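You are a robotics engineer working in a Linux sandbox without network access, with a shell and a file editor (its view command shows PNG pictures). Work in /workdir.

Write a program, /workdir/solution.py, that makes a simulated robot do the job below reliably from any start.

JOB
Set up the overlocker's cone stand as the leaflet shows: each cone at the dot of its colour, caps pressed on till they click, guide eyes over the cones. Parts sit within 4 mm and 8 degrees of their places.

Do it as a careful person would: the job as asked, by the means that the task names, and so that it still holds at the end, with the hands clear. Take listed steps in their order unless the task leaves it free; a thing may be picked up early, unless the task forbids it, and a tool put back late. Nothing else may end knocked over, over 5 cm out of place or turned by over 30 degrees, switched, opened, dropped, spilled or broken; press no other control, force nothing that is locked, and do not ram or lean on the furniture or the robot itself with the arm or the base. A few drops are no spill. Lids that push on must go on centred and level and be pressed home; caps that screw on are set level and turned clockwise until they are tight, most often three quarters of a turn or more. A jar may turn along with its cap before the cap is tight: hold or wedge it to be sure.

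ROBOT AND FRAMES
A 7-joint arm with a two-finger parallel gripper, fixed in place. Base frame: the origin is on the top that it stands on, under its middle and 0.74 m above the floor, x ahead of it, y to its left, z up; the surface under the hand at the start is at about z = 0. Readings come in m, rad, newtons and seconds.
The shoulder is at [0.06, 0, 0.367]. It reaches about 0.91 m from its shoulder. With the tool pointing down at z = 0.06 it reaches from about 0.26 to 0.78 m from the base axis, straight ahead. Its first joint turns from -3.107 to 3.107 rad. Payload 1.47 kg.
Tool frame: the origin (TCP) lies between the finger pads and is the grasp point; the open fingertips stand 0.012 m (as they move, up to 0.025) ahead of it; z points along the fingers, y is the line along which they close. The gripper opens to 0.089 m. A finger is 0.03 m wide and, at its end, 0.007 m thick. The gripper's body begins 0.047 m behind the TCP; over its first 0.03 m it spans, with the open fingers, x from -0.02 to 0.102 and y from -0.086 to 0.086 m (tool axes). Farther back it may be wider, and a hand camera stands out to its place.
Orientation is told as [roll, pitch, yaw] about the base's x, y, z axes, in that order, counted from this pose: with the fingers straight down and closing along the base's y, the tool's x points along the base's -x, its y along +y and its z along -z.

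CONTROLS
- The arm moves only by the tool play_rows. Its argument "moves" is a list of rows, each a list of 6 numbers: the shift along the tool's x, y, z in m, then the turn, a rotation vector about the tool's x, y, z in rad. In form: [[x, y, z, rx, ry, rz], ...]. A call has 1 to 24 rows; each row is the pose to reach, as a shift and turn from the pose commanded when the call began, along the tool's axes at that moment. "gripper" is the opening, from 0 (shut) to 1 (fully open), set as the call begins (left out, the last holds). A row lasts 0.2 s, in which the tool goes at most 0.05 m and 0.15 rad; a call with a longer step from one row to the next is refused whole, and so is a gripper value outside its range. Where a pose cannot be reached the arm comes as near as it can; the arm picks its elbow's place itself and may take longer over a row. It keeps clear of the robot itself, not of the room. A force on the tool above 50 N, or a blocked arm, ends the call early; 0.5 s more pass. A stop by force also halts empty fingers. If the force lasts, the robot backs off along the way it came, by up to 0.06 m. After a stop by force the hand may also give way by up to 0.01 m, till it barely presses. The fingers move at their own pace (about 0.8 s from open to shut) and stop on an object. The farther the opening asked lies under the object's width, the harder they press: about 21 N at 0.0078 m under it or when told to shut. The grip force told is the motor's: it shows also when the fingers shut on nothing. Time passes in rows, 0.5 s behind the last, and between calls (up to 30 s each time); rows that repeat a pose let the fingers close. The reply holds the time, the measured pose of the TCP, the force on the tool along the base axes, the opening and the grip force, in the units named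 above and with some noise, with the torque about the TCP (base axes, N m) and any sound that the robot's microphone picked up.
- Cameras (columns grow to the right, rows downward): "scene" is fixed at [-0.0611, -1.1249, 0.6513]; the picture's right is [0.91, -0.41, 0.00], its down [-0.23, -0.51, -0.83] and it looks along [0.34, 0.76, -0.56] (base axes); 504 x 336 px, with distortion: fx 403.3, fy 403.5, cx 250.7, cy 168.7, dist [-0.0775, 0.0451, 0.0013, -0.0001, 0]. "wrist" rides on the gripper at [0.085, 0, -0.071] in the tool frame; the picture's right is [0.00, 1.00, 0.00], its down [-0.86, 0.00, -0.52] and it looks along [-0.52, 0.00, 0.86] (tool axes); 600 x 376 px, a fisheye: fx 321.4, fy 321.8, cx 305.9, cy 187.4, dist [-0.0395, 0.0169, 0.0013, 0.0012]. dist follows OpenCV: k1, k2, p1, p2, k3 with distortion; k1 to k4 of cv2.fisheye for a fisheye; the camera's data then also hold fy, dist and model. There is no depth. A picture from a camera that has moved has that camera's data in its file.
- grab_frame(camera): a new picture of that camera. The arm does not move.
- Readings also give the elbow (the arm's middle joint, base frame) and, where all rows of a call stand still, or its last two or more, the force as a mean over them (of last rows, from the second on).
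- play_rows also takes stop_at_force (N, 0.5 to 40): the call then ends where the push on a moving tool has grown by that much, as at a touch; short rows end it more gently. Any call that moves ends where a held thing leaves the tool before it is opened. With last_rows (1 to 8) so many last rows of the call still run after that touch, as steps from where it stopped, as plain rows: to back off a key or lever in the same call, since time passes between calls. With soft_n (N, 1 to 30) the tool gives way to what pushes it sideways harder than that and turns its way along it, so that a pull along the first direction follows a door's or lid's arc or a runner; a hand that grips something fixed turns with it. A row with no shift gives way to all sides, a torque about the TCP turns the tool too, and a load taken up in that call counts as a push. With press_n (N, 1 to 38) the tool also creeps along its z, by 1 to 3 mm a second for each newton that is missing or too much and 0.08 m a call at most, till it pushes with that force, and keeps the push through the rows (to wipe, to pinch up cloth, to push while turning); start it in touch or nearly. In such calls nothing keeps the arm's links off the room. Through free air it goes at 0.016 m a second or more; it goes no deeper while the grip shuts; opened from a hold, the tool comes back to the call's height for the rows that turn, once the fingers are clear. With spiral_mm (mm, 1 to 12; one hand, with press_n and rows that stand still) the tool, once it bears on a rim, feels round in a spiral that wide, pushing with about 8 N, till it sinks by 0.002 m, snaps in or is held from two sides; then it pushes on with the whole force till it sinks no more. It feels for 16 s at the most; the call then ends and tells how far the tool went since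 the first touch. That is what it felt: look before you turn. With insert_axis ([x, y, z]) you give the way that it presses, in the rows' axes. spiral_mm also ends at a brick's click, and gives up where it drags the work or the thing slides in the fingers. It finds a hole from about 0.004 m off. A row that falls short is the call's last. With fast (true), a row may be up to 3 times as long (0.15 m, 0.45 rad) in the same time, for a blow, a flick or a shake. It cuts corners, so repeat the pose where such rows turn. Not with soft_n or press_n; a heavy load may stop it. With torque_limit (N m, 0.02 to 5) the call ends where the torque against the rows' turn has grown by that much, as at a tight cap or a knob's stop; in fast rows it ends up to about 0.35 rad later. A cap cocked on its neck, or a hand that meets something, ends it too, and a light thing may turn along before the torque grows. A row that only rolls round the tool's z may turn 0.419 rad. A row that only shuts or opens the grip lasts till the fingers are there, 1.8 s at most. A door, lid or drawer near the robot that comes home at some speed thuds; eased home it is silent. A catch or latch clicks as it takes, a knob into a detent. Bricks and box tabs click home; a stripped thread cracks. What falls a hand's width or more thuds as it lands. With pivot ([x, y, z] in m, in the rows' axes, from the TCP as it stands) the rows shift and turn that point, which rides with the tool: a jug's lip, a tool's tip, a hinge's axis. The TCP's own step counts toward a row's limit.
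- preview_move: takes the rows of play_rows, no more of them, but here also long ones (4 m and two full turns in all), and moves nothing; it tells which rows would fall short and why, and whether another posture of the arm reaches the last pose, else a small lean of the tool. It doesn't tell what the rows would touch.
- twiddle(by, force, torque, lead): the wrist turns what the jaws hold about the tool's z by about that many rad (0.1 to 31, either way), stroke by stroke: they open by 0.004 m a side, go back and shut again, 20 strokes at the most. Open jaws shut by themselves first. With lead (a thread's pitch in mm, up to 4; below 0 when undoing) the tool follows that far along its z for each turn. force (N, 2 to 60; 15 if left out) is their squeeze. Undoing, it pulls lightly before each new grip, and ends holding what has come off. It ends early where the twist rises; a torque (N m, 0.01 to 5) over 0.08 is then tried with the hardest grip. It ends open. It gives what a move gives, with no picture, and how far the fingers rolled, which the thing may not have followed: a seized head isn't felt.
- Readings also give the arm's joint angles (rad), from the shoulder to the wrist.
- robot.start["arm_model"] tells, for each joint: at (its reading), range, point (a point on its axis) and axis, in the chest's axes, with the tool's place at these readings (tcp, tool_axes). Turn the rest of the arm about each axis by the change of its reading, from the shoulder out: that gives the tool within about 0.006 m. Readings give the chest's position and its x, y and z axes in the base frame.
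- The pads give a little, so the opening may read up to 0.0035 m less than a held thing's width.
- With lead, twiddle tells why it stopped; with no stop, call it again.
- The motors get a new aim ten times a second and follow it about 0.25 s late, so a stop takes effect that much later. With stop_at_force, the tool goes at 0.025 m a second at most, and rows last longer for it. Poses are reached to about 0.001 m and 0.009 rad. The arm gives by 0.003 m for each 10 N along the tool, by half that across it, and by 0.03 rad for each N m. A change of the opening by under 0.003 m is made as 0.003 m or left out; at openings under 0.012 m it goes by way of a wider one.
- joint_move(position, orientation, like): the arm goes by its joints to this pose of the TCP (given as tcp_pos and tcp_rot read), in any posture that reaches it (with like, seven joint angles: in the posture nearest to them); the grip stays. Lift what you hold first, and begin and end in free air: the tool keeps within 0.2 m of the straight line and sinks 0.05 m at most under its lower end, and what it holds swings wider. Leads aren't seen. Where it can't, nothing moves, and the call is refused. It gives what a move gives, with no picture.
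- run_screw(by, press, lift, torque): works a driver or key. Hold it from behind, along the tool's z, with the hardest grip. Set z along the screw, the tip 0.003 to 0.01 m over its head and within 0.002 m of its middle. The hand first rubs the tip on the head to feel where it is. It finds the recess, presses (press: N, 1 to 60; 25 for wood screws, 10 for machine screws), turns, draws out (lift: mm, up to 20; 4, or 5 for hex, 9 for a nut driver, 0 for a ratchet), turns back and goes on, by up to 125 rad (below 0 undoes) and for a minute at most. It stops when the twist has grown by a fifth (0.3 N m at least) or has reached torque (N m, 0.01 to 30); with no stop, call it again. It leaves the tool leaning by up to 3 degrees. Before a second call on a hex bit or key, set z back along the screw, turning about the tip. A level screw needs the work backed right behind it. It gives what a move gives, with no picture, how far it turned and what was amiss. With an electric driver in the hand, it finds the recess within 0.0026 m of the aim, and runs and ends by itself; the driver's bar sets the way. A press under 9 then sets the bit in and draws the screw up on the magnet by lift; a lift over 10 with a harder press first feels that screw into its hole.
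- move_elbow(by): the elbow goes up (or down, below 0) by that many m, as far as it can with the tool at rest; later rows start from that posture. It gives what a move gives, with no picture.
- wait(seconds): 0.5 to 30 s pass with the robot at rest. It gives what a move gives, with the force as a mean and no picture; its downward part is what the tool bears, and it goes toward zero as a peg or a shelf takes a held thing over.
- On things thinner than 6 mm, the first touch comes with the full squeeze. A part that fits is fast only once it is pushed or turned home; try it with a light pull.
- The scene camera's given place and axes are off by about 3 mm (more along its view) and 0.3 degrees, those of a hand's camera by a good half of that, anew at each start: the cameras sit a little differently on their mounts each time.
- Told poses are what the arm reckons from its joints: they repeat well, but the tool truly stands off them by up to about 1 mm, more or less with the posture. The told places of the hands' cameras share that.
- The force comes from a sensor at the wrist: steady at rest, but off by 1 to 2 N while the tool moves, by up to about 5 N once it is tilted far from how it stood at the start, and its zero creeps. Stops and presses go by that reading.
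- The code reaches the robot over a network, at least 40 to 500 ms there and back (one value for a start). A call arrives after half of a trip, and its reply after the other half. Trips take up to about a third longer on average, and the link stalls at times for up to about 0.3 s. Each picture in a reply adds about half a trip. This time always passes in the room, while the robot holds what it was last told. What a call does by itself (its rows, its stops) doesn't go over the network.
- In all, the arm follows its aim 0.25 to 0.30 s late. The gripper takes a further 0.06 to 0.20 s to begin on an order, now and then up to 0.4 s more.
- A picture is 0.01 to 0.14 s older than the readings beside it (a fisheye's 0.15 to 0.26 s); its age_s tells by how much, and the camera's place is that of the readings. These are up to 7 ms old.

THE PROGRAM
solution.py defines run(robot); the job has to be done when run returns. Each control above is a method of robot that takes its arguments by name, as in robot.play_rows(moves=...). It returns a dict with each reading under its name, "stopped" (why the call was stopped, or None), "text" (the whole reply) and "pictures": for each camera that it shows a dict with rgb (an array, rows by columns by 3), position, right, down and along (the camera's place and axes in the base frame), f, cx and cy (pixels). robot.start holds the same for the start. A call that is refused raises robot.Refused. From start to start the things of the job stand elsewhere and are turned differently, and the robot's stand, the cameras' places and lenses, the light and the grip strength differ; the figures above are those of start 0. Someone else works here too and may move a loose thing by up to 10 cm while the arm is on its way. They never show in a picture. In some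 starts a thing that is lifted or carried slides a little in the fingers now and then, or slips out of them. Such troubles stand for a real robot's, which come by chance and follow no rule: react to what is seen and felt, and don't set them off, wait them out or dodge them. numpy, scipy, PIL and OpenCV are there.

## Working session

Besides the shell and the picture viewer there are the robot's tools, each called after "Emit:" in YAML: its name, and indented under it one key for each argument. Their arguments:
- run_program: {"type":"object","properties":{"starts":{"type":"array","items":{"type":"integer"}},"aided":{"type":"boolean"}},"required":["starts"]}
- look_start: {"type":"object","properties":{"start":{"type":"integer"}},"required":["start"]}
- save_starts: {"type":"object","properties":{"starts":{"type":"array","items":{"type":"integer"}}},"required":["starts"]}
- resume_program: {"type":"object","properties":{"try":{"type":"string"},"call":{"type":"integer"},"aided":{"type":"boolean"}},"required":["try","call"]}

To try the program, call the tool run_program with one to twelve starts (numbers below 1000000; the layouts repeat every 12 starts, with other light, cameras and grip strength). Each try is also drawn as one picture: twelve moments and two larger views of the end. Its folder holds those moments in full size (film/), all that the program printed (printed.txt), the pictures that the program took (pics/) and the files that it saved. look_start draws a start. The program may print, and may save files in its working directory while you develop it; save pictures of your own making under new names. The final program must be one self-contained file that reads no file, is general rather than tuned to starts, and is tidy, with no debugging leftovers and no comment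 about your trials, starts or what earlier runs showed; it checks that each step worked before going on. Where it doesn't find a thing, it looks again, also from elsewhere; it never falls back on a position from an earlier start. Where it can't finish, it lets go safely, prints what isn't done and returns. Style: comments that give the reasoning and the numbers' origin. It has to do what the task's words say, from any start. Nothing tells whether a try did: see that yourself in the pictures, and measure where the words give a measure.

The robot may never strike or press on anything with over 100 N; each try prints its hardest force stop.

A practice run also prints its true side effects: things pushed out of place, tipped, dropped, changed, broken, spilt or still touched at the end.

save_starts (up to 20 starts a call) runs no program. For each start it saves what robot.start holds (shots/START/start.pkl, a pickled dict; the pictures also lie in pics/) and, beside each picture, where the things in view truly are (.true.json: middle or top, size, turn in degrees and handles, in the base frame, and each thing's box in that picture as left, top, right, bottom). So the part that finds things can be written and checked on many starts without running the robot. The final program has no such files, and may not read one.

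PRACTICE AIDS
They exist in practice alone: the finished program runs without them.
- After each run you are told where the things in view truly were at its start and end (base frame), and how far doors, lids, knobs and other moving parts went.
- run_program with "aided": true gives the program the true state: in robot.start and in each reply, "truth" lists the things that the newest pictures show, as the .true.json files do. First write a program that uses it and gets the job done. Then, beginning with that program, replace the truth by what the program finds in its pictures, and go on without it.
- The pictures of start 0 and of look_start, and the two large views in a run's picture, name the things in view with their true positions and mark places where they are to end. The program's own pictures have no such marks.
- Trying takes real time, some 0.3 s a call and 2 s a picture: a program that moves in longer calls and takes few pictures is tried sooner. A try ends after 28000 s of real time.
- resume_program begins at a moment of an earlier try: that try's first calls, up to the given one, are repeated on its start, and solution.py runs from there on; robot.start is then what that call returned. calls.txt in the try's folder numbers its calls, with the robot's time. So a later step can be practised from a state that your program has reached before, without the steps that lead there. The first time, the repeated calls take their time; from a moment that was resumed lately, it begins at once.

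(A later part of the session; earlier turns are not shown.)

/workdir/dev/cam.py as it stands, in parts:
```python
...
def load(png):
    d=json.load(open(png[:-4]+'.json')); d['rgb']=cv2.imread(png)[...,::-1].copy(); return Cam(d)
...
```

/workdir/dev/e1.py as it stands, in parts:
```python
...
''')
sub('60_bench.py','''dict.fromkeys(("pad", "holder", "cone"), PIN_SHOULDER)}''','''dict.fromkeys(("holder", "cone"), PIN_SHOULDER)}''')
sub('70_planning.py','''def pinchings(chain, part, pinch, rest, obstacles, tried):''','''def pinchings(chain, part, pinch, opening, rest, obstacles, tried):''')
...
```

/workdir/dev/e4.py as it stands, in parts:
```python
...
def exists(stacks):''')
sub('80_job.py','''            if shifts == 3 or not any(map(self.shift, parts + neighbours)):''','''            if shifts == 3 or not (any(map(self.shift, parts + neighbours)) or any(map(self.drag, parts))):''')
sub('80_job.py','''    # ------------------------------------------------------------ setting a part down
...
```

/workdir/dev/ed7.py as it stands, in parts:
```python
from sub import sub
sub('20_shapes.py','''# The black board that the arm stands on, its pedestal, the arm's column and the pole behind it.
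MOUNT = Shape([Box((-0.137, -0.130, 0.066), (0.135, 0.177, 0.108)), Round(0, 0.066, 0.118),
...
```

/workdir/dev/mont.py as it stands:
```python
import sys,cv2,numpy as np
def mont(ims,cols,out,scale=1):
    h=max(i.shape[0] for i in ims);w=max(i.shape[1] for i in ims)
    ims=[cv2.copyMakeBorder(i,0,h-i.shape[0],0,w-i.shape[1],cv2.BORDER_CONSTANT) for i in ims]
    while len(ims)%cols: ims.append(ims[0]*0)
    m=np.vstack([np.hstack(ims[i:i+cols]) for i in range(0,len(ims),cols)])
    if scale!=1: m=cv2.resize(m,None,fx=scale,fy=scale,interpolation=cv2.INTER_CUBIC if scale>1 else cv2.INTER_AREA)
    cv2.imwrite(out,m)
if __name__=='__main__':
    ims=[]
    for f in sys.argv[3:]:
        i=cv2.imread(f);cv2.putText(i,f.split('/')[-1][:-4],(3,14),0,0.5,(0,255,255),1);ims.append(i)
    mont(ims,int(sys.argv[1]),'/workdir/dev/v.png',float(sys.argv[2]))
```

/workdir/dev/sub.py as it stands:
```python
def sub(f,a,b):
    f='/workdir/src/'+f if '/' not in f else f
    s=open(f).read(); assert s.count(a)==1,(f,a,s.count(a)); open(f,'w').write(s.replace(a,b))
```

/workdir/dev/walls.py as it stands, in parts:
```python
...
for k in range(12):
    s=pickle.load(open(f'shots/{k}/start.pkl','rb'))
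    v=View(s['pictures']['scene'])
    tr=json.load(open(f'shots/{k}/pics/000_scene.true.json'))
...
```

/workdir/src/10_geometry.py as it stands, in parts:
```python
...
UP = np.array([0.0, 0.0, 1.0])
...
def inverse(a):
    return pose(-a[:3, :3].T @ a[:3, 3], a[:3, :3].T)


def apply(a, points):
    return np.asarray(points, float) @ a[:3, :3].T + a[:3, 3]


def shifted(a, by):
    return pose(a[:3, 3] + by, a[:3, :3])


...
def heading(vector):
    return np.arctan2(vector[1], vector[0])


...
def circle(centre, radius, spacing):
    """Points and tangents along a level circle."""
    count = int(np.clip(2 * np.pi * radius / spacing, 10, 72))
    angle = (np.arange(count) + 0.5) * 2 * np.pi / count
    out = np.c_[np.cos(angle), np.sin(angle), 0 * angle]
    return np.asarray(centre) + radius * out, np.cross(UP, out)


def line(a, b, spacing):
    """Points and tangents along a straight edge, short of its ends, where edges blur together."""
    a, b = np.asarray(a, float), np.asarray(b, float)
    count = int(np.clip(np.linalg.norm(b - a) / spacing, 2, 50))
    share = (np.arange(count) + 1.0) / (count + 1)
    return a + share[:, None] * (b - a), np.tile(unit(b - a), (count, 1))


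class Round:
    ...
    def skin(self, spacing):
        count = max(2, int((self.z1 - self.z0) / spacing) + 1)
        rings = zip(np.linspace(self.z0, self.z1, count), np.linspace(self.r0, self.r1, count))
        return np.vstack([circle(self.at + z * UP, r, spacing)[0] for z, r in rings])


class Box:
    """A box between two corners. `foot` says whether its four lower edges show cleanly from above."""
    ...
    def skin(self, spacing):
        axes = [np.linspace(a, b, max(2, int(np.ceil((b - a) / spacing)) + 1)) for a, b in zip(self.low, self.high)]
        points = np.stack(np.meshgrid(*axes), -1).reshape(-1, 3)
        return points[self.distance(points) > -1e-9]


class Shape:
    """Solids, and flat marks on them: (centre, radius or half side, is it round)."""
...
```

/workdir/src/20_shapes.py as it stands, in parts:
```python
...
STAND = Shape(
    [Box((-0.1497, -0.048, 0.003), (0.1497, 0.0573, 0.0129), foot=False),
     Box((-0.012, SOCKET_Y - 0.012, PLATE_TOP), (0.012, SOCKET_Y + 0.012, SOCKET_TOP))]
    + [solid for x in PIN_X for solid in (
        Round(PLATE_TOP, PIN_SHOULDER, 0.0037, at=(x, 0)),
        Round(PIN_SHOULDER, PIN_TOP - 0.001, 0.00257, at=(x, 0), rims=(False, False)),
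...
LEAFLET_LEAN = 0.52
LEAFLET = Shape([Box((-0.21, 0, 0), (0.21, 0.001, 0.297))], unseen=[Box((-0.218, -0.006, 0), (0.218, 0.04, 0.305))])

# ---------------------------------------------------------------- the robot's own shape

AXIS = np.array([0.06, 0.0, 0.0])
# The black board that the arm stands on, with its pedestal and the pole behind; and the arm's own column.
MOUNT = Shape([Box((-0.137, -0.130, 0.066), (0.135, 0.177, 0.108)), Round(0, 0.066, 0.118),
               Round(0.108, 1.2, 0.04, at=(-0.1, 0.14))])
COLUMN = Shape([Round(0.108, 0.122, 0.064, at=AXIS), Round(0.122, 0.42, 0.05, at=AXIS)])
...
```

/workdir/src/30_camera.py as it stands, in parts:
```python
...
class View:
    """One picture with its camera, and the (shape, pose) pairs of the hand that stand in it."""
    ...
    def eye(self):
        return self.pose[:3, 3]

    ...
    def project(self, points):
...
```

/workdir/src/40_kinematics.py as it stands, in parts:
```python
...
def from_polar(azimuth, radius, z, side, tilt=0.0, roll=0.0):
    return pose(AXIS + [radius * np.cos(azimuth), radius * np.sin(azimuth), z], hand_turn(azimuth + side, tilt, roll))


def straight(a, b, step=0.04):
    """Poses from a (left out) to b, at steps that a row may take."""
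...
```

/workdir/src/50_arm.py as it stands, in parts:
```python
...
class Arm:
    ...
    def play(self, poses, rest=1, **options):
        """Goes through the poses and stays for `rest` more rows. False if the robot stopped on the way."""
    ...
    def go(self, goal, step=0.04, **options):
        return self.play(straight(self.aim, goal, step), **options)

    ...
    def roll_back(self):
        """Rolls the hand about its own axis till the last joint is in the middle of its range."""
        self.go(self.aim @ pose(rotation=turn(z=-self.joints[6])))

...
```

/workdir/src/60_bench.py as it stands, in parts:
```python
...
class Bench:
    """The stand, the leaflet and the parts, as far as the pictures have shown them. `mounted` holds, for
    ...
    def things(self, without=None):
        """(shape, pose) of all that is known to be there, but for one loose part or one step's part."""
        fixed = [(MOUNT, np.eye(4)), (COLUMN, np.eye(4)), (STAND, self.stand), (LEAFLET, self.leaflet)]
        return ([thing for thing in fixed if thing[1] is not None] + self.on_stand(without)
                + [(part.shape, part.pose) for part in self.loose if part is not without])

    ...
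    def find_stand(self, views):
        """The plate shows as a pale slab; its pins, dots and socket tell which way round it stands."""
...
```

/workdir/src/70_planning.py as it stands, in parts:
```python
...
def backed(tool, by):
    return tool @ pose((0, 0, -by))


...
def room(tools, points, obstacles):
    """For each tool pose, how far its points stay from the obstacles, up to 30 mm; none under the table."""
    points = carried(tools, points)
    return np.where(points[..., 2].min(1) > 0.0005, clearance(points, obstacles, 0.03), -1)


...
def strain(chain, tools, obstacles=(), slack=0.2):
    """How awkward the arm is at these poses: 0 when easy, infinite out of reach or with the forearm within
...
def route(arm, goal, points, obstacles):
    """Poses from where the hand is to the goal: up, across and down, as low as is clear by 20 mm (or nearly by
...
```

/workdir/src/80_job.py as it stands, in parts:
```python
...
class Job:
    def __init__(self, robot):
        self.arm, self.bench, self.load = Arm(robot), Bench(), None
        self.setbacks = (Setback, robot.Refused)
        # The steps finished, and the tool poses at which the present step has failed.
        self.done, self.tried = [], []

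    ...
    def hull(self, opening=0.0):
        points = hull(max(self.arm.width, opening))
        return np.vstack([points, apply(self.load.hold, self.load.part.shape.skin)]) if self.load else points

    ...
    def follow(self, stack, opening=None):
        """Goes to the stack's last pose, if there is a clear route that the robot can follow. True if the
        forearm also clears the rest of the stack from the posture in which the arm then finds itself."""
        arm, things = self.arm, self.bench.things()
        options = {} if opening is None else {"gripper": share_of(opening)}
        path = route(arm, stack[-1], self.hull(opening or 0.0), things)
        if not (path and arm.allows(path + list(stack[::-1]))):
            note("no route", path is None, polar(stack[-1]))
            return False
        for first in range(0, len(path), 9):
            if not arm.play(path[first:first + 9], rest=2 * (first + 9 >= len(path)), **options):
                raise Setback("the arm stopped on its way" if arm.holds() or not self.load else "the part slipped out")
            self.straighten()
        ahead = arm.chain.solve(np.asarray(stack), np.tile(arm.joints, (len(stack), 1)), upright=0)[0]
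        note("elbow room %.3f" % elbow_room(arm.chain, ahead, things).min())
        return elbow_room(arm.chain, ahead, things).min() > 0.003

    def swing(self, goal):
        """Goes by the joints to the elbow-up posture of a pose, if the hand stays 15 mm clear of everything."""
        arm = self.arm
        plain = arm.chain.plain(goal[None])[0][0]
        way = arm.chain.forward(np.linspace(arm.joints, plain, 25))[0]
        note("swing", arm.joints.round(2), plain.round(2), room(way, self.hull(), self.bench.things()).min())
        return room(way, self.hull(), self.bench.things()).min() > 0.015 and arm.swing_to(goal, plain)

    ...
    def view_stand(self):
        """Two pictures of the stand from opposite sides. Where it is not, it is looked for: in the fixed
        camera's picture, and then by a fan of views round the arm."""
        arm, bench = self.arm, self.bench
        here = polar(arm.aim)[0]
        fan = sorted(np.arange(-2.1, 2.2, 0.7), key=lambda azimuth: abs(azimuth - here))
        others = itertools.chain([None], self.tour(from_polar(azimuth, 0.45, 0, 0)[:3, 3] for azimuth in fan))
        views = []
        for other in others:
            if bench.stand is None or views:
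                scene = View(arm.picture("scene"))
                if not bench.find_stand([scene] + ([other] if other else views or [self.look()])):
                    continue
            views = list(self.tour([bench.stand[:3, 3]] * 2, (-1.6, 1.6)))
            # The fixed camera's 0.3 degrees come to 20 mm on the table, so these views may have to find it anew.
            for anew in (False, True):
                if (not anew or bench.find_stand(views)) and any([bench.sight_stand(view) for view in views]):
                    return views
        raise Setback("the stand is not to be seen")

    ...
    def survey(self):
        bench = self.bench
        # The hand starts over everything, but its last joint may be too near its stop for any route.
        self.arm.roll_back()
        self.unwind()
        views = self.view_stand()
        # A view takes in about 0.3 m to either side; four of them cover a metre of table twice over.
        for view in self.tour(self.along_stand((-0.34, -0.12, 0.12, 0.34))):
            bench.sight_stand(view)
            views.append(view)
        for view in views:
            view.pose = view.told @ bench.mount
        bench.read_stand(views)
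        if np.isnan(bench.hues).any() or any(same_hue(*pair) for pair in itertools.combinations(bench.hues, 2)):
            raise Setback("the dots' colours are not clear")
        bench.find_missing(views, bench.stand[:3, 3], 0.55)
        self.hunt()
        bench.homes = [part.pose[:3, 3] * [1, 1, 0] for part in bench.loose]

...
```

View /workdir/dev/walls.png

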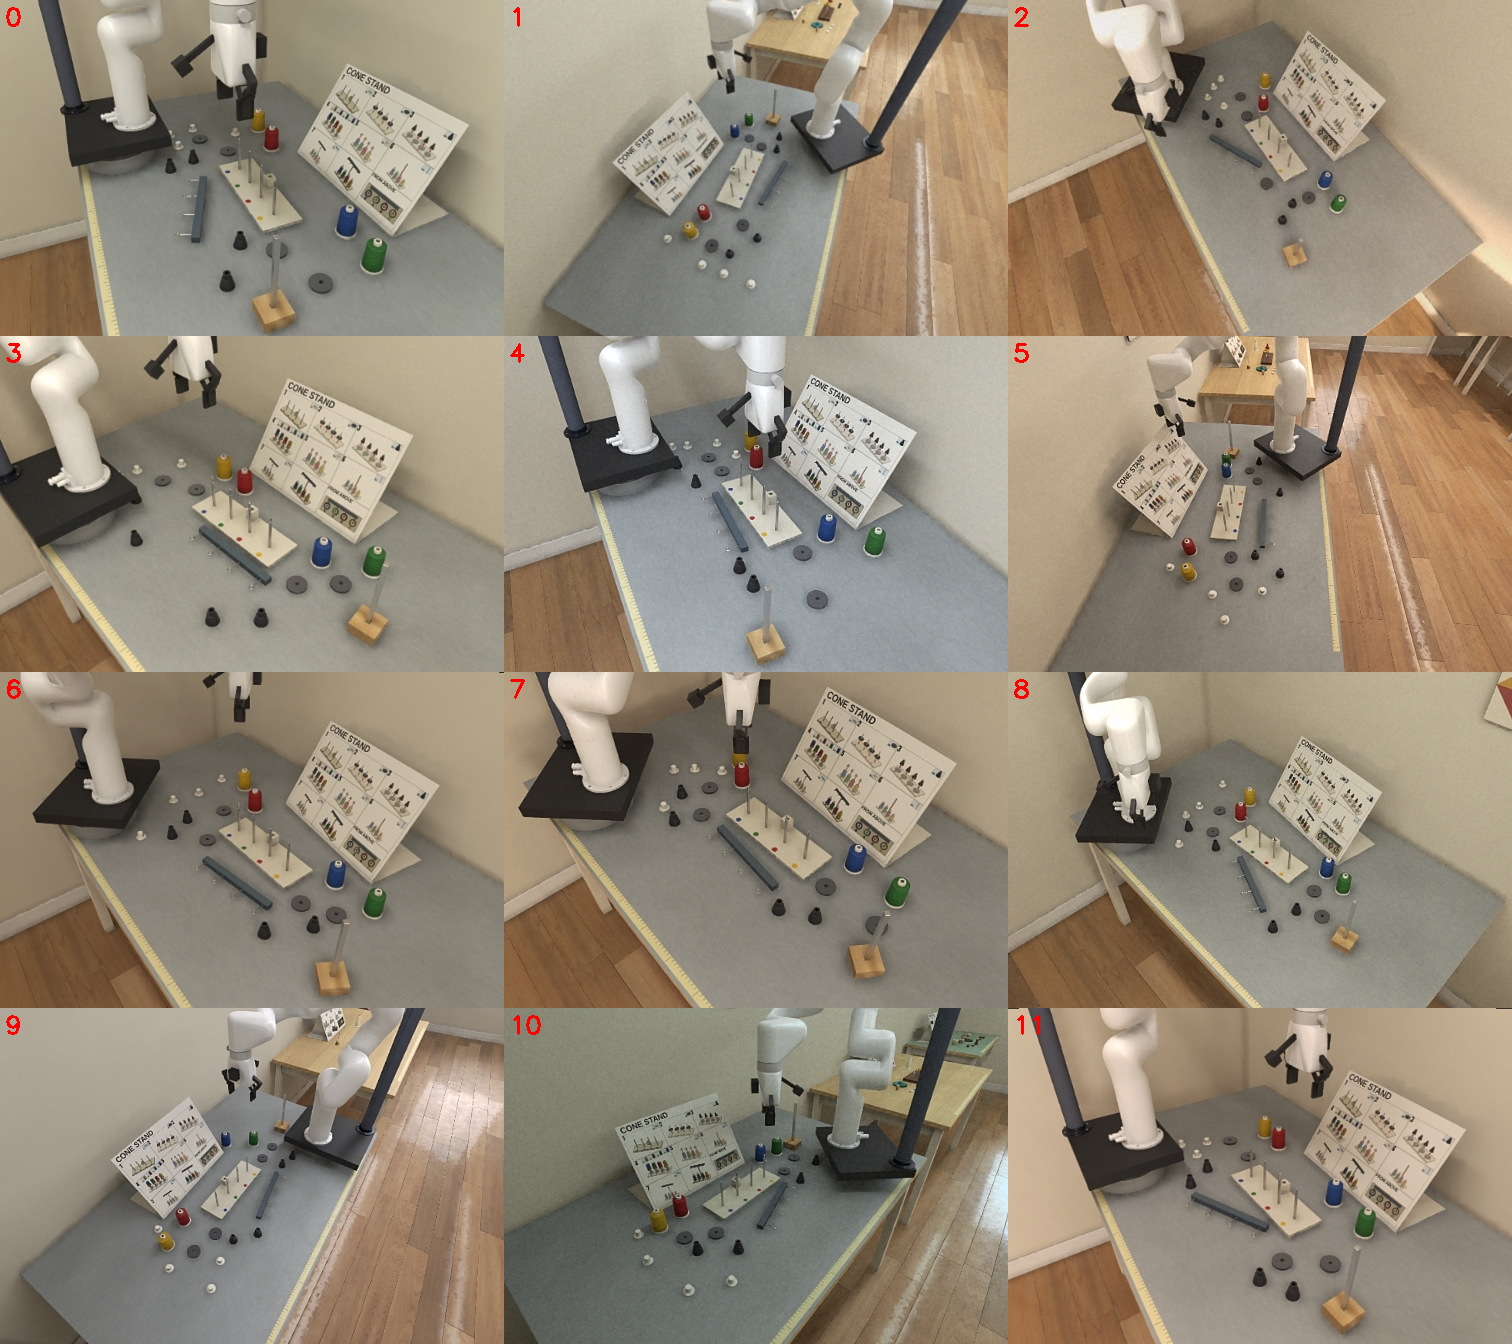

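```bash
cd /workdir && cat > dev/walls2.py <<'EOF'
import sys; sys.path.insert(0,'/workdir/dev')
from lib import *
def rect(v,stand,z=0,S=300):
    xs=np.arange(-1.0,1.0,1/S); ys=np.arange(0.6,-0.55,-1/S)
    X,Y=np.meshgrid(xs,ys); P=apply(stand,np.c_[X.ravel(),Y.ravel(),X.ravel()*0+z])
    px=v.project(P).reshape(*X.shape,2).astype(np.float32)
    im=cv2.remap(v.rgb.astype(np.uint8)[...,::-1].copy(),px[...,0],px[...,1],cv2.INTER_LINEAR)
    for x in np.arange(-0.9,1,0.1):
        c=int((x+1)*S); cv2.line(im,(c,0),(c,6 if abs(round(x*10))%5 else 14),(0,255,255),1)
    for y in np.arange(-0.5,0.6,0.1):
        r=int((0.6-y)*S); cv2.line(im,(0,r),(6 if abs(round(y*10))%5 else 14,r),(0,255,255),1)
    cv2.line(im,(0,int(0.2*S)),(im.shape[1],int(0.2*S)),(0,0,255),1)
    for x in(-0.6,0.6): cv2.line(im,(int((x+1)*S),0),(int((x+1)*S),im.shape[0]),(0,0,255),1)
    return im
ims=[]
for k in range(12):
    s=pickle.load(open(f'shots/{k}/start.pkl','rb'))
    v=View(s['pictures']['scene']); b=Bench(); b.find_stand([v])
    a=apply(inverse(b.stand),AXIS)
    print(k,'stand',b.stand[:2,3],'%.0f'%np.degrees(heading(b.stand[:3,0])),'axis in stand frame',a[:2])
    im=rect(v,b.stand); cv2.putText(im,str(k),(20,40),0,0.8,(0,0,255),2); cv2.circle(im,(int((a[0]+1)*300),int((0.6-a[1])*300)),4,(0,255,0),-1); ims.append(im)
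cv2.imwrite('dev/walls.png',np.vstack([np.hstack(ims[i*3:i*3+3]) for i in range(4)]))
EOF
python3 dev/walls2.py
```

```text
0 stand [ 0.2959 -0.3477] -90 axis in stand frame [-0.3472 -0.2367]
1 stand [0.4662 0.0386] -135 axis in stand frame [ 0.3126 -0.2621]
2 stand [ 0.5342 -0.0981] -45 axis in stand frame [-0.4042 -0.2666]
3 stand [ 0.3015 -0.3593] -90 axis in stand frame [-0.3586 -0.2426]
4 stand [ 0.2966 -0.3405] -90 axis in stand frame [-0.3405 -0.2367]
5 stand [0.4642 0.0972] -135 axis in stand frame [ 0.3546 -0.2169]
6 stand [ 0.5289 -0.0929] -44 axis in stand frame [-0.4007 -0.2607]
7 stand [ 0.5344 -0.0977] -45 axis in stand frame [-0.4053 -0.2651]
8 stand [ 0.5208 -0.0983] -45 axis in stand frame [-0.396  -0.2552]
9 stand [ 0.4407 -0.1939] -180 axis in stand frame [ 0.38   -0.1952]
10 stand [0.4586 0.1781] -135 axis in stand frame [ 0.4077 -0.1561]
11 stand [ 0.3008 -0.3422] -90 axis in stand frame [-0.343  -0.2396]
```

View /workdir/dev/walls.png

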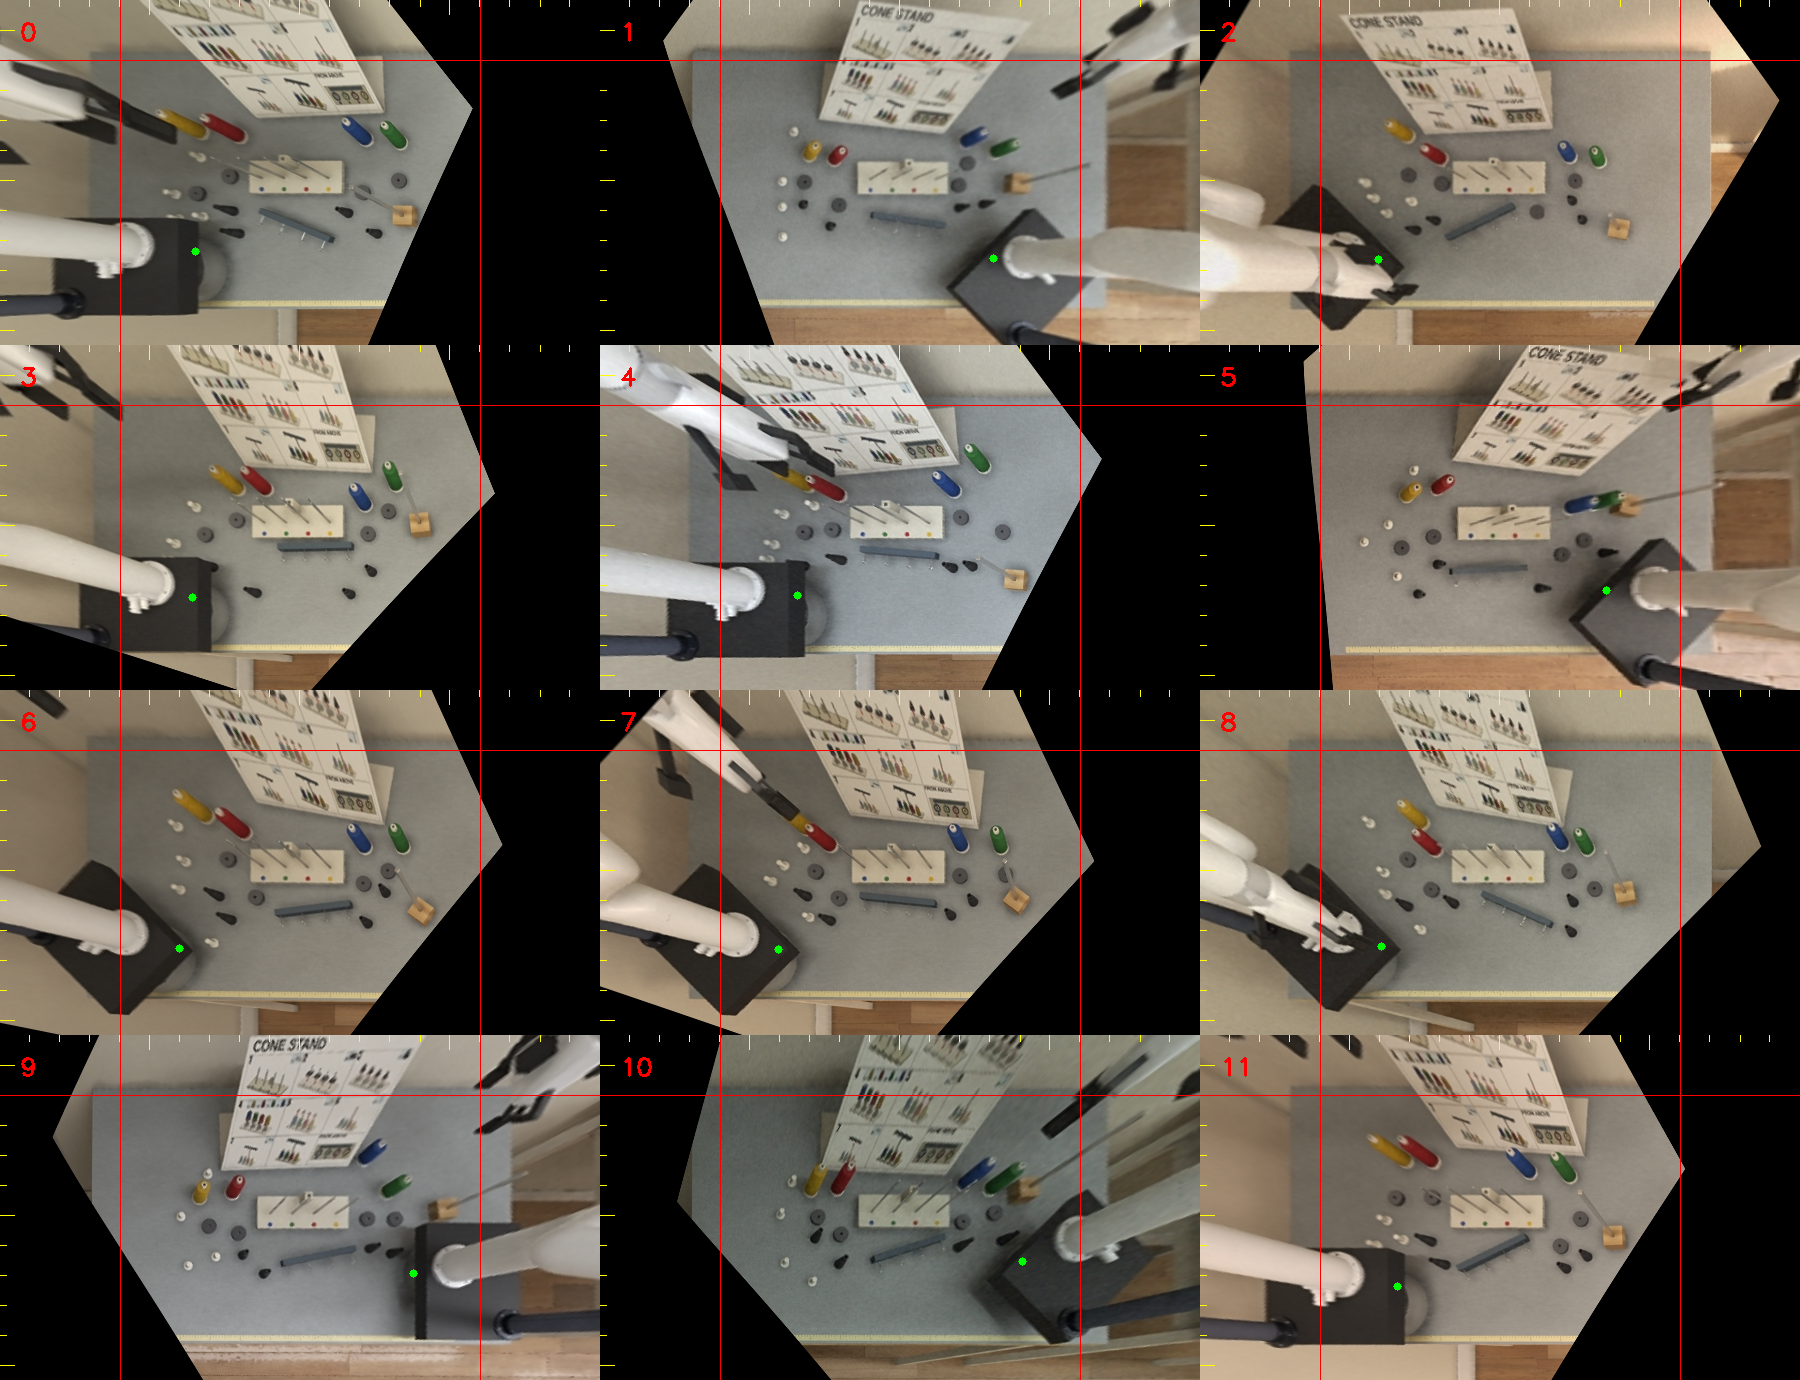

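```bash
cd /workdir && cat > dev/walls3.py <<'EOF'
import sys; sys.path.insert(0,'/workdir/dev')
from lib import *
def rect(v,stand,z=-0.74,S=220):
    xs=np.arange(-1.5,1.2,1/S); ys=np.arange(0.9,-1.0,-1/S)
    X,Y=np.meshgrid(xs,ys); P=apply(stand,np.c_[X.ravel(),Y.ravel(),X.ravel()*0+z])
    px=v.project(P).reshape(*X.shape,2).astype(np.float32)
    im=cv2.remap(v.rgb.astype(np.uint8)[...,::-1].copy(),px[...,0],px[...,1],cv2.INTER_LINEAR)
    for x in (-0.7,-0.8,-0.9,-1.0): cv2.line(im,(int((x+1.5)*S),0),(int((x+1.5)*S),im.shape[0]),(0,0,255) if x==-0.7 else (255,0,0),1)
    for y in (0.425,0.525): cv2.line(im,(0,int((0.9-y)*S)),(im.shape[1],int((0.9-y)*S)),(0,0,255) if y<0.5 else (255,0,0),1)
    return im
ims=[]
for k in (0,2,3,6,8,11):
    s=pickle.load(open(f'shots/{k}/start.pkl','rb'))
    v=View(s['pictures']['scene']); b=Bench(); b.find_stand([v])
    im=rect(v,b.stand); cv2.putText(im,str(k),(20,40),0,0.8,(0,0,255),2); ims.append(im)
cv2.imwrite('dev/walls.png',np.vstack([np.hstack(ims[i*3:i*3+3]) for i in range(2)]))
EOF
python3 dev/walls3.py; cat src/10_geometry.py | sed -n 60,204p
```

```text
    return np.arccos(np.clip(a[2, 2], -1, 1))


# ---------------------------------------------------------------- solids

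def circle(centre, radius, spacing):
    """Points and tangents along a level circle."""
    count = int(np.clip(2 * np.pi * radius / spacing, 10, 72))
    angle = (np.arange(count) + 0.5) * 2 * np.pi / count
    out = np.c_[np.cos(angle), np.sin(angle), 0 * angle]
    return np.asarray(centre) + radius * out, np.cross(UP, out)


def line(a, b, spacing):
    """Points and tangents along a straight edge, short of its ends, where edges blur together."""
    a, b = np.asarray(a, float), np.asarray(b, float)
    count = int(np.clip(np.linalg.norm(b - a) / spacing, 2, 50))
    share = (np.arange(count) + 1.0) / (count + 1)
    return a + share[:, None] * (b - a), np.tile(unit(b - a), (count, 1))


class Round:
    """A cylinder or cut cone along z. `rims` says which of its two rims show as clean edges; a `domed` top
    shows one only on its far side, against what lies behind."""

    def __init__(self, z0, z1, r0, r1=None, at=(0.0, 0.0), rims=(True, True), domed=False):
        self.z0, self.z1, self.r0, self.r1 = z0, z1, r0, r0 if r1 is None else r1
        self.at, self.rims, self.domed = np.array([at[0], at[1], 0.0]), rims, domed
        self.slope = (self.r1 - self.r0) / (z1 - z0)

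    def edges(self, eye, spacing):
        ends = ((self.z0, self.r0), (self.z1, self.r1))
        found = [circle(self.at + z * UP, r, spacing) for (z, r), shows in zip(ends, self.rims) if shows]
        eye = eye - self.at
        cosine = (self.r0 + self.slope * (eye[2] - self.z0)) / (np.hypot(eye[0], eye[1]) + 1e-9)
        if self.domed:
            points, tangents = found.pop()
            far = unit((points - self.at)[:, :2]) @ unit(eye[:2]) < cosine
            found.append((points[far], tangents[far]))
        if abs(cosine) < 1 and self.z1 - self.z0 > 2 * spacing:
            for angle in heading(eye) + np.array([-1, 1]) * np.arccos(cosine):
                out = np.array([np.cos(angle), np.sin(angle), 0])
                found.append(line(*(self.at + z * UP + r * out for z, r in ends), spacing))
        return found

    def blocks(self, start, way, grow):
        """Which of the segments start + t * way, 0 < t < 1, pass through the solid."""
        start = start - self.at
        rise = np.where(np.abs(way[:, 2]) < 1e-9, 1e-9, way[:, 2])
        ends = (np.array([[self.z0 - grow], [self.z1 + grow]]) - start[:, 2]) / rise
        first, last = np.maximum(ends.min(0), 0), np.minimum(ends.max(0), 1)
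        radius, widening = self.r0 + grow + self.slope * (start[:, 2] - self.z0), self.slope * way[:, 2]
        a = (way[:, :2] ** 2).sum(1) - widening ** 2
        b = (start[:, :2] * way[:, :2]).sum(1) - radius * widening
        c = (start[:, :2] ** 2).sum(1) - radius ** 2
        t = np.array([first, last, np.clip(-b / np.where(np.abs(a) < 1e-12, 1e-12, a), first, last)])
        return (first < last) & ((a * t * t + 2 * b * t + c).min(0) < 0)

    def distance(self, points):
        points = points - self.at
        z = points[..., 2]
        radius = self.r0 + self.slope * (np.clip(z, self.z0, self.z1) - self.z0)
        side, end = np.hypot(points[..., 0], points[..., 1]) - radius, np.maximum(self.z0 - z, z - self.z1)
        return np.hypot(np.maximum(side, 0), np.maximum(end, 0)) + np.minimum(np.maximum(side, end), 0)

    def skin(self, spacing):
        count = max(2, int((self.z1 - self.z0) / spacing) + 1)
        rings = zip(np.linspace(self.z0, self.z1, count), np.linspace(self.r0, self.r1, count))
        return np.vstack([circle(self.at + z * UP, r, spacing)[0] for z, r in rings])


class Box:
    """A box between two corners. `foot` says whether its four lower edges show cleanly from above."""

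    def __init__(self, low, high, foot=True):
        self.low, self.high, self.foot = np.minimum(low, high), np.maximum(low, high), foot

    def edges(self, eye, spacing):
        found = []
        for axis, a, b in itertools.product(range(3), (self.low, self.high), (self.low, self.high)):
            ends = np.array([self.low, self.high])
            ends[:, (axis + 1) % 3], ends[:, (axis + 2) % 3] = a[(axis + 1) % 3], b[(axis + 2) % 3]
            if self.foot or ends[1, 2] > self.low[2] or eye[2] < self.low[2]:
                found.append(line(*ends, spacing))
        return found

    def blocks(self, start, way, grow):
        way = np.where(np.abs(way) < 1e-9, 1e-9, way)
        ends = np.array([(self.low - grow - start) / way, (self.high + grow - start) / way])
        return np.maximum(ends.min(0).max(1), 0) < np.minimum(ends.max(0).min(1), 1)

    def distance(self, points):
        out = np.maximum(self.low - points, points - self.high)
        return np.linalg.norm(np.maximum(out, 0), axis=-1) + np.minimum(out.max(-1), 0)

    def skin(self, spacing):
        axes = [np.linspace(a, b, max(2, int(np.ceil((b - a) / spacing)) + 1)) for a, b in zip(self.low, self.high)]
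        points = np.stack(np.meshgrid(*axes), -1).reshape(-1, 3)
        return points[self.distance(points) > -1e-9]


class Shape:
    """Solids, and flat marks on them: (centre, radius or half side, is it round)."""

    def __init__(self, solids, marks=(), unseen=()):
        self.solids, self.marks, self.unseen = list(solids), list(marks), list(unseen)
        self.skin = np.vstack([solid.skin(0.008) for solid in self.solids + self.unseen])
        self.centre = (self.skin.min(0) + self.skin.max(0)) / 2
        self.radius = np.linalg.norm(self.skin - self.centre, axis=1).max()

    def edges(self, eye, spacing):
        """Points and tangents of the edges that the shape does not itself hide from the eye."""
        found = [edge for solid in self.solids for edge in solid.edges(eye, spacing)]
        for centre, size, is_round in self.marks:
            if is_round:
                found.append(circle(centre, size, spacing / 2))
            else:
                corners = np.asarray(centre) + size * np.array([[1, 1, 0], [-1, 1, 0], [-1, -1, 0], [1, -1, 0]])
                found += [line(corners[i - 1], corners[i], spacing / 2) for i in range(4)]
        points, tangents = (np.vstack(column) for column in zip(*found))
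        # The sight line starts 1 mm off the edge and the solids are shrunk a hair, so no edge hides itself.
        start = points + 0.001 * unit(eye - points)
        shown = ~np.any([solid.blocks(start, eye - start, -0.00005) for solid in self.solids], 0)
        return points[shown], tangents[shown]

    def blocks(self, start, way, grow):
        return np.any([solid.blocks(start, way, grow) for solid in self.solids + self.unseen], 0)

    def distance(self, points):
        return np.min([solid.distance(points) for solid in self.solids + self.unseen], 0)


def hidden(points, eye, blockers, grow):
    """Which points are hidden from the eye by any of the (shape, pose) pairs, grown by a margin."""
    out = np.zeros(len(points), bool)
    way = eye - points
    for shape, where in blockers:
        to_centre = apply(where, shape.centre) - points
        along = np.clip((to_centre * way).sum(1) / (way * way).sum(1), 0, 1)
        near = np.linalg.norm(to_centre - along[:, None] * way, axis=1) < shape.radius + grow
        if near.any():
            out[near] |= shape.blocks(apply(inverse(where), points[near]), way[near] @ where[:3, :3], grow)
    return out
```

View /workdir/dev/walls.png

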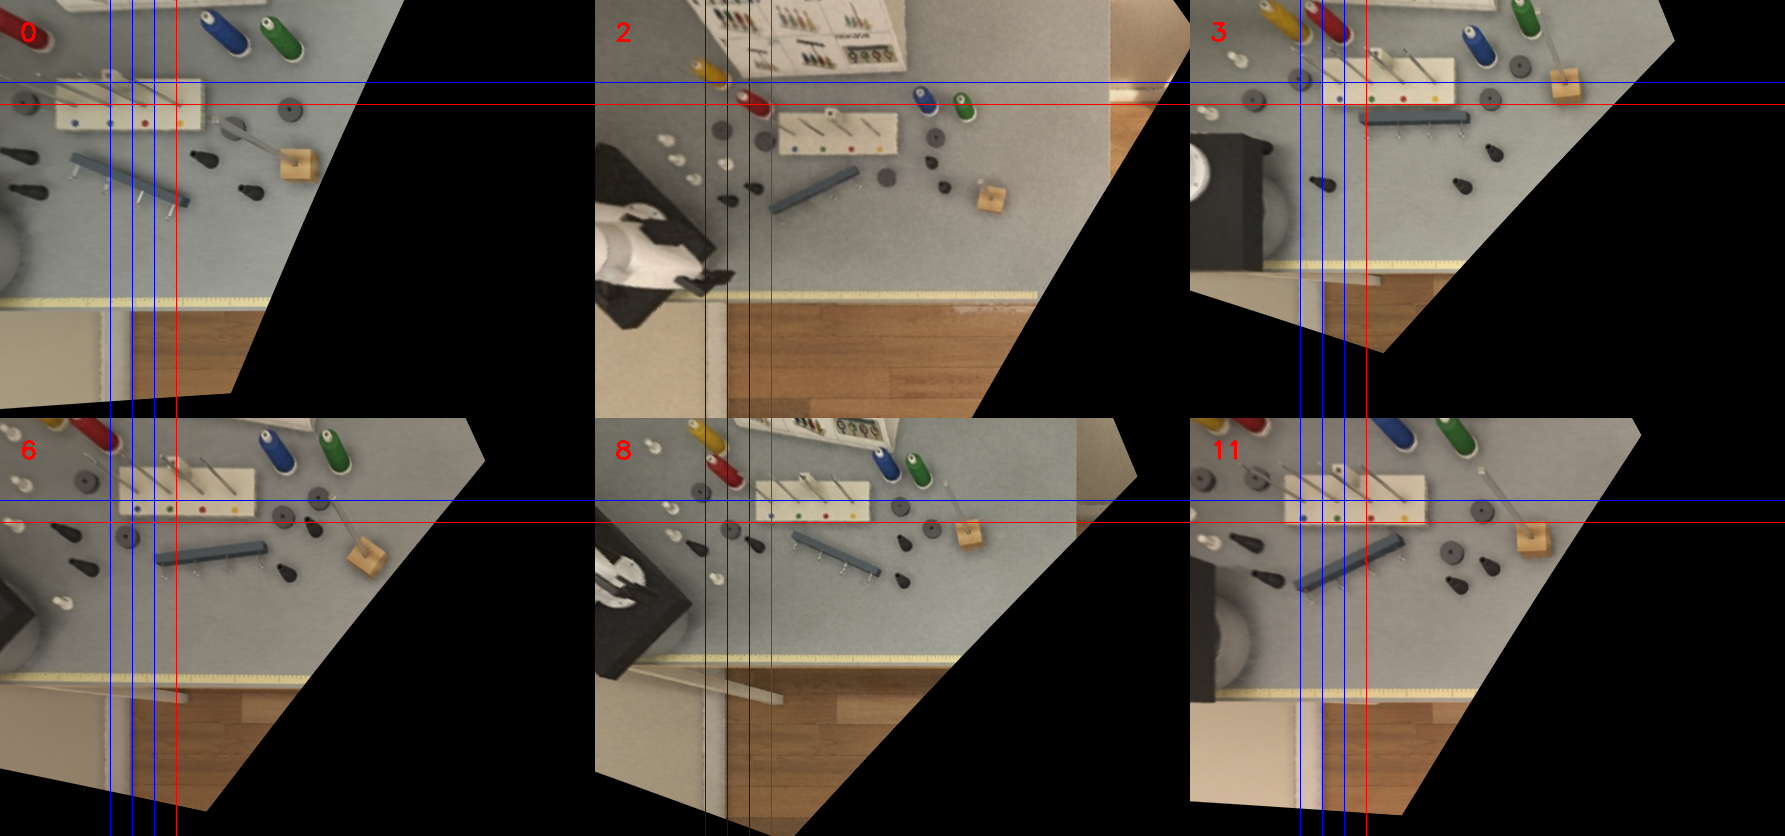

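```bash
cd /workdir/dev && python3 - <<'EOF'
from sub import sub
sub('10_geometry.py','''    def __init__(self, solids, marks=(), unseen=()):
        self.solids, self.marks, self.unseen = list(solids), list(marks), list(unseen)
        self.skin = np.vstack([solid.skin(0.008) for solid in self.solids + self.unseen])''','''    def __init__(self, solids, marks=(), unseen=(), spacing=0.008):
        self.solids, self.marks, self.unseen = list(solids), list(marks), list(unseen)
        self.skin = np.vstack([solid.skin(spacing) for solid in self.solids + self.unseen])''')
sub('20_shapes.py','''unseen=[Box((-0.218, -0.006, 0), (0.218, 0.04, 0.305))])
''','''unseen=[Box((-0.218, -0.006, 0), (0.218, 0.04, 0.305))])
# The stand sits in the middle of a 1.4 x 0.85 m table. A wall runs along the table's back, and there may be one
# 0.2 m off either end; the wrist of a tilted hand reaches that far.
WALLS = Shape([Box((-1.5, 0.43, 0), (1.5, 1, 1.5)), Box((-1.5, -1, 0), (-0.89, 1, 1.5)), Box((0.89, -1, 0), (1.5, 1, 1.5))],
              spacing=1)
''')
sub('60_bench.py','''        fixed = [(MOUNT, np.eye(4)), (COLUMN, np.eye(4)), (STAND, self.stand), (LEAFLET, self.leaflet)]''','''        fixed = [(MOUNT, np.eye(4)), (COLUMN, np.eye(4)), (STAND, self.stand), (WALLS, self.stand), (LEAFLET, self.leaflet)]''')
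sub('80_job.py','''        arm = self.arm
        start = shifted(arm.aim, 0.004 * UP)
        ways = [[start] + straight(start, end, 0.02) for end in (backed(start, by), shifted(start, by * UP))]
        return arm.play(max(ways, key=lambda way: min(room(way[1:], self.hull(), self.bench.things()).min(), 0.01)
                            - np.isinf(strain(arm.chain, way[-1:])[0])))''','''        arm, things = self.arm, self.bench.things()
        start = shifted(arm.aim, 0.004 * UP)
        ways = [[start] + straight(start, end, 0.02) for end in (backed(start, by), shifted(start, by * UP))]
        return arm.play(max(ways, key=lambda way: min(room(way[1:], self.hull(), things).min(), 0.01)
                            - np.isinf(strain(arm.chain, way[-1:], things)[0])))''')
sub('80_job.py','''        camera's picture, and then by a fan of views round the arm."""''','''        camera's picture, and then by a fan of views round the arm, close in because the walls are not known."""''')
sub('80_job.py','''np.arange(-2.1, 2.2, 0.7)''','''np.arange(-1.4, 1.5, 0.7)''')
sub('80_job.py','''from_polar(azimuth, 0.45, 0, 0)[:3, 3] for azimuth in fan''','''from_polar(azimuth, 0.33, 0, 0)[:3, 3] for azimuth in fan''')
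sub('80_job.py','''        bench = self.bench
        # The hand starts over everything, but its last joint may be too near its stop for any route.
        self.arm.roll_back()
''','''        arm, bench = self.arm, self.bench
        # The hand starts hardly higher than the leaflet, and its last joint may be too near its stop for any route.
        arm.go(shifted(arm.aim, max(0, 0.32 - arm.aim[2, 3]) * UP), rest=0)
        arm.roll_back()
''')
EOF
cd .. && dev/build.sh; cat dev/stat.sh; ls dev; cat src/35_spotting.py
```

```text
  1961  14038 109144 solution.py
#!/bin/sh
cd /workdir; for r in runs/$1*; do echo "${r#runs/} stuck $(grep -c '^stuck True' $r/log.txt) leant $(grep -c leant $r/log.txt) reach $(grep -c 'out of reach' $r/log.txt) heard: $(grep -o "'heard': [^}]*" $r/log.txt | cut -c10- | sort | uniq -c | tr -s ' ' | tr '\n' ' ' | cut -c1-100) noroute $(grep -c '^no route' $r/log.txt) spirals $(grep -c '^spiral' $r/log.txt) pecks $(grep -c '^peck' $r/log.txt) drags $(grep -c '^== drag' $r/log.txt)"; done
base.py
bench0.pkl
bench1.pkl
bench10.pkl
bench11.pkl
bench2.pkl
bench3.pkl
bench4.pkl
bench5.pkl
bench6.pkl
bench7.pkl
bench8.pkl
bench9.pkl
build.sh
bx.sh
cache
calib.pkl
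calib.py
cam.py
colours.py
crop.py
ctx.sh
d_cap.png
d_cone.png
d_holder.png
d_pad.png
data.py
dbg.py
dims.py
drift.py
drift2.py
drift3.py
e1.py
e2.py
e3.py
e4.py
ed1.py
ed10.py
ed11.py
ed2.py
ed3.py
ed4.py
ed5.py
ed6.py
ed7.py
ed8.py
ed9.py
ev.sh
exp_drop.py
exp_job.py
exp_pad.py
exp_pads.py
exp_resume.py
exp_right.py
exp_survey.py
final.sh
iktest.py
kin.py
lean24.py
lib.py
mont.py
o.png
o1.txt
o2.txt
replay.py
scene0.png
scene_all.png
seg.sh
src_run008
src_run009
src_run010
src_run012
src_run017
stands.pkl
starts_pose.py
starts_swing.py
stat.sh
sub.py
summ.py
t_bar.py
t_det.py
t_drop.py
t_f2.py
t_fall.py
t_fs.py
t_hand.py
t_leaf.py
t_leaf2.py
t_m.py
t_mastseat.py
t_miss.py
t_nr.py
t_parts.py
t_plan.py
t_plan2.py
t_q.py
t_right.py
t_seat.py
t_show.py
t_slide.py
t_spot.py
t_state.py
t_v.py
t_x.py
tail_log.py
truthat.py
v.png
v2.png
walls.png
walls.py
walls2.py
walls3.py
wrist0.png
wrist_all.png
# ---------------------------------------------------------------- spotting things on the table

class Look:
    """How a thing stands out from the table: pairs of points on it and beside it (its own x and y, at the
    height `level`), and the step in tone between them with its tolerance. With no step, any strong colour."""

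    def __init__(self, level, inner, outer, step=None, tolerance=None, yaws=(0.0,)):
        self.level, self.inner, self.outer = level, np.array(inner, float), np.array(outer, float)
        self.step, self.tolerance, self.yaws = step, tolerance, yaws

    @classmethod
    def disc(cls, level, inner, outer, *tone):
        spokes = circle((0, 0, 0), 1, 0.5)[0]
        return cls(level, inner * spokes, outer * spokes, *tone)

    @classmethod
    def slab(cls, level, inner, outer, *tone):
        """From the half sizes of a rectangle on the thing and one around it; tried at every 4 degrees."""
        spots = [(x, side, 0) for x in np.linspace(-1, 1, 6) for side in (-1, 1)]
        ends = [(-1, 0, 0), (1, 0, 0)] * 2
        return cls(level, np.multiply(spots + ends, (*inner, 0)),
                   np.vstack([np.multiply(spots, (inner[0], outer[1], 0)), np.multiply(ends, (*outer, 0))]),
                   *tone, np.radians(np.arange(0, 180, 4)))

    def likeness(self, step, anywhere=False):
        """From 0 to 1. With `anywhere`, a dark thing may also lie on the stand's pale plate."""
        if self.step is None:
            return np.clip((np.hypot(step[..., 1], step[..., 2]) - 0.3) / 0.2, 0, 1)
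        miss = (step - np.float32(self.step)) / np.float32(self.tolerance)
        like = np.exp(-np.einsum("...i,...i", miss, miss))
        return np.maximum(like, self.likeness(step + np.float32(PALE))) if anywhere and self.step[0] < 0 else like

    def steps(self, view, where, blockers=()):
        """The steps in tone that the view shows round a thing standing at this pose."""
        inner, outer = (apply(where, points + self.level * UP) for points in (self.inner, self.outer))
        shown = view.shows(inner, blockers) & view.shows(outer, blockers)
        return (view.tone(inner) - view.tone(outer))[shown]

    def step_in(self, views, where, blockers=()):
        """The median of those steps in all the views; not a number if none shows them."""
        steps = np.vstack([self.steps(view, where, blockers) for view in views])
        return np.median(steps, 0) if len(steps) else np.full(3, np.nan)

    def spot(self, view, middle, reach, cell, anywhere=False):
        """(score, pose) for each place within reach of the middle that looks like the thing."""
        margin = int(np.linalg.norm(self.outer, axis=1).max() / cell) + 2
        ticks = np.arange(-int(reach / cell) - margin, int(reach / cell) + margin + 1) * cell
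        places = np.stack(np.meshgrid(middle[0] + ticks, middle[1] + ticks, self.level, indexing="ij"), -1)[:, :, 0]
        pixels = view.project(places)
        tones = view.colours(pixels, view.tones) * view.within(pixels, 0)[..., None]
        count = len(ticks) - 2 * margin

        def moved(by):
            i, j = margin + np.round(by[:2] / cell).astype(int)
            return tones[i:i + count, j:j + count]

        scores = np.array([np.mean([self.likeness(moved(turn(z=yaw) @ a) - moved(turn(z=yaw) @ b), anywhere)
                                    for a, b in zip(self.inner, self.outer)], 0) for yaw in self.yaws])
        score = ndimage.gaussian_filter(scores.max(0), 1)
        peaks = np.argwhere((score > 0.3) & (score == ndimage.maximum_filter(score, 9)))
        return [(score[i, j], pose(places[i + margin, j + margin] * [1, 1, 0], turn(z=self.yaws[scores[:, i, j].argmax()])))
                for i, j in peaks]


# The steps are medians over pictures of the kit in varied light; the tolerances cover their scatter.
PALE = (0.36, 0.03, -0.07)
LOOKS = {
    "stand": Look.slab(0.013, (0.135, 0.04), (0.168, 0.07), PALE, (0.25, 0.08, 0.09)),
    "mast": Look.slab(0.01, (0.085, 0), (0.115, 0.012), (0.65, 0.02, -0.03), (0.45, 0.08, 0.09)),
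    "bar": Look.slab(0.012, (0.108, 0), (0.14, 0.024), (-0.18, -0.055, 0.06), (0.3, 0.05, 0.05)),
    "block": Look.disc(0.028, 0.018, 0.055, (0, 0.18, -0.27), (0.35, 0.1, 0.13)),
    "cone": Look.disc(0.035, 0.017, 0.042),
    "pad": Look.disc(0.007, 0.016, 0.033, (-0.46, 0.03, 0.02), (0.2, 0.08, 0.08)),
    "holder": Look.disc(0.014, 0.007, 0.026, (-1.0, 0.02, 0), (0.45, 0.12, 0.12)),
    "cap": Look.disc(0.006, 0.007, 0.022, (0.36, 0.03, -0.04), (0.25, 0.08, 0.08)),
}
DOT, HOLE = Look.disc(PLATE_TOP, 0.003, 0.011), Look.disc(SOCKET_TOP, 0.002, 0.009)


def hue_of(step):
    """The hue of a step in tone, as an angle. Dots and thread give steps of 0.5 or more, grey things none."""
    return heading(step[1:]) if np.hypot(*step[1:]) > 0.2 else np.nan


def same_hue(a, b):
    """A cone's hue is within 10 degrees of its dot's, and the four colours are at least 60 degrees apart."""
    return abs(wrap(a - b)) < 0.5
```

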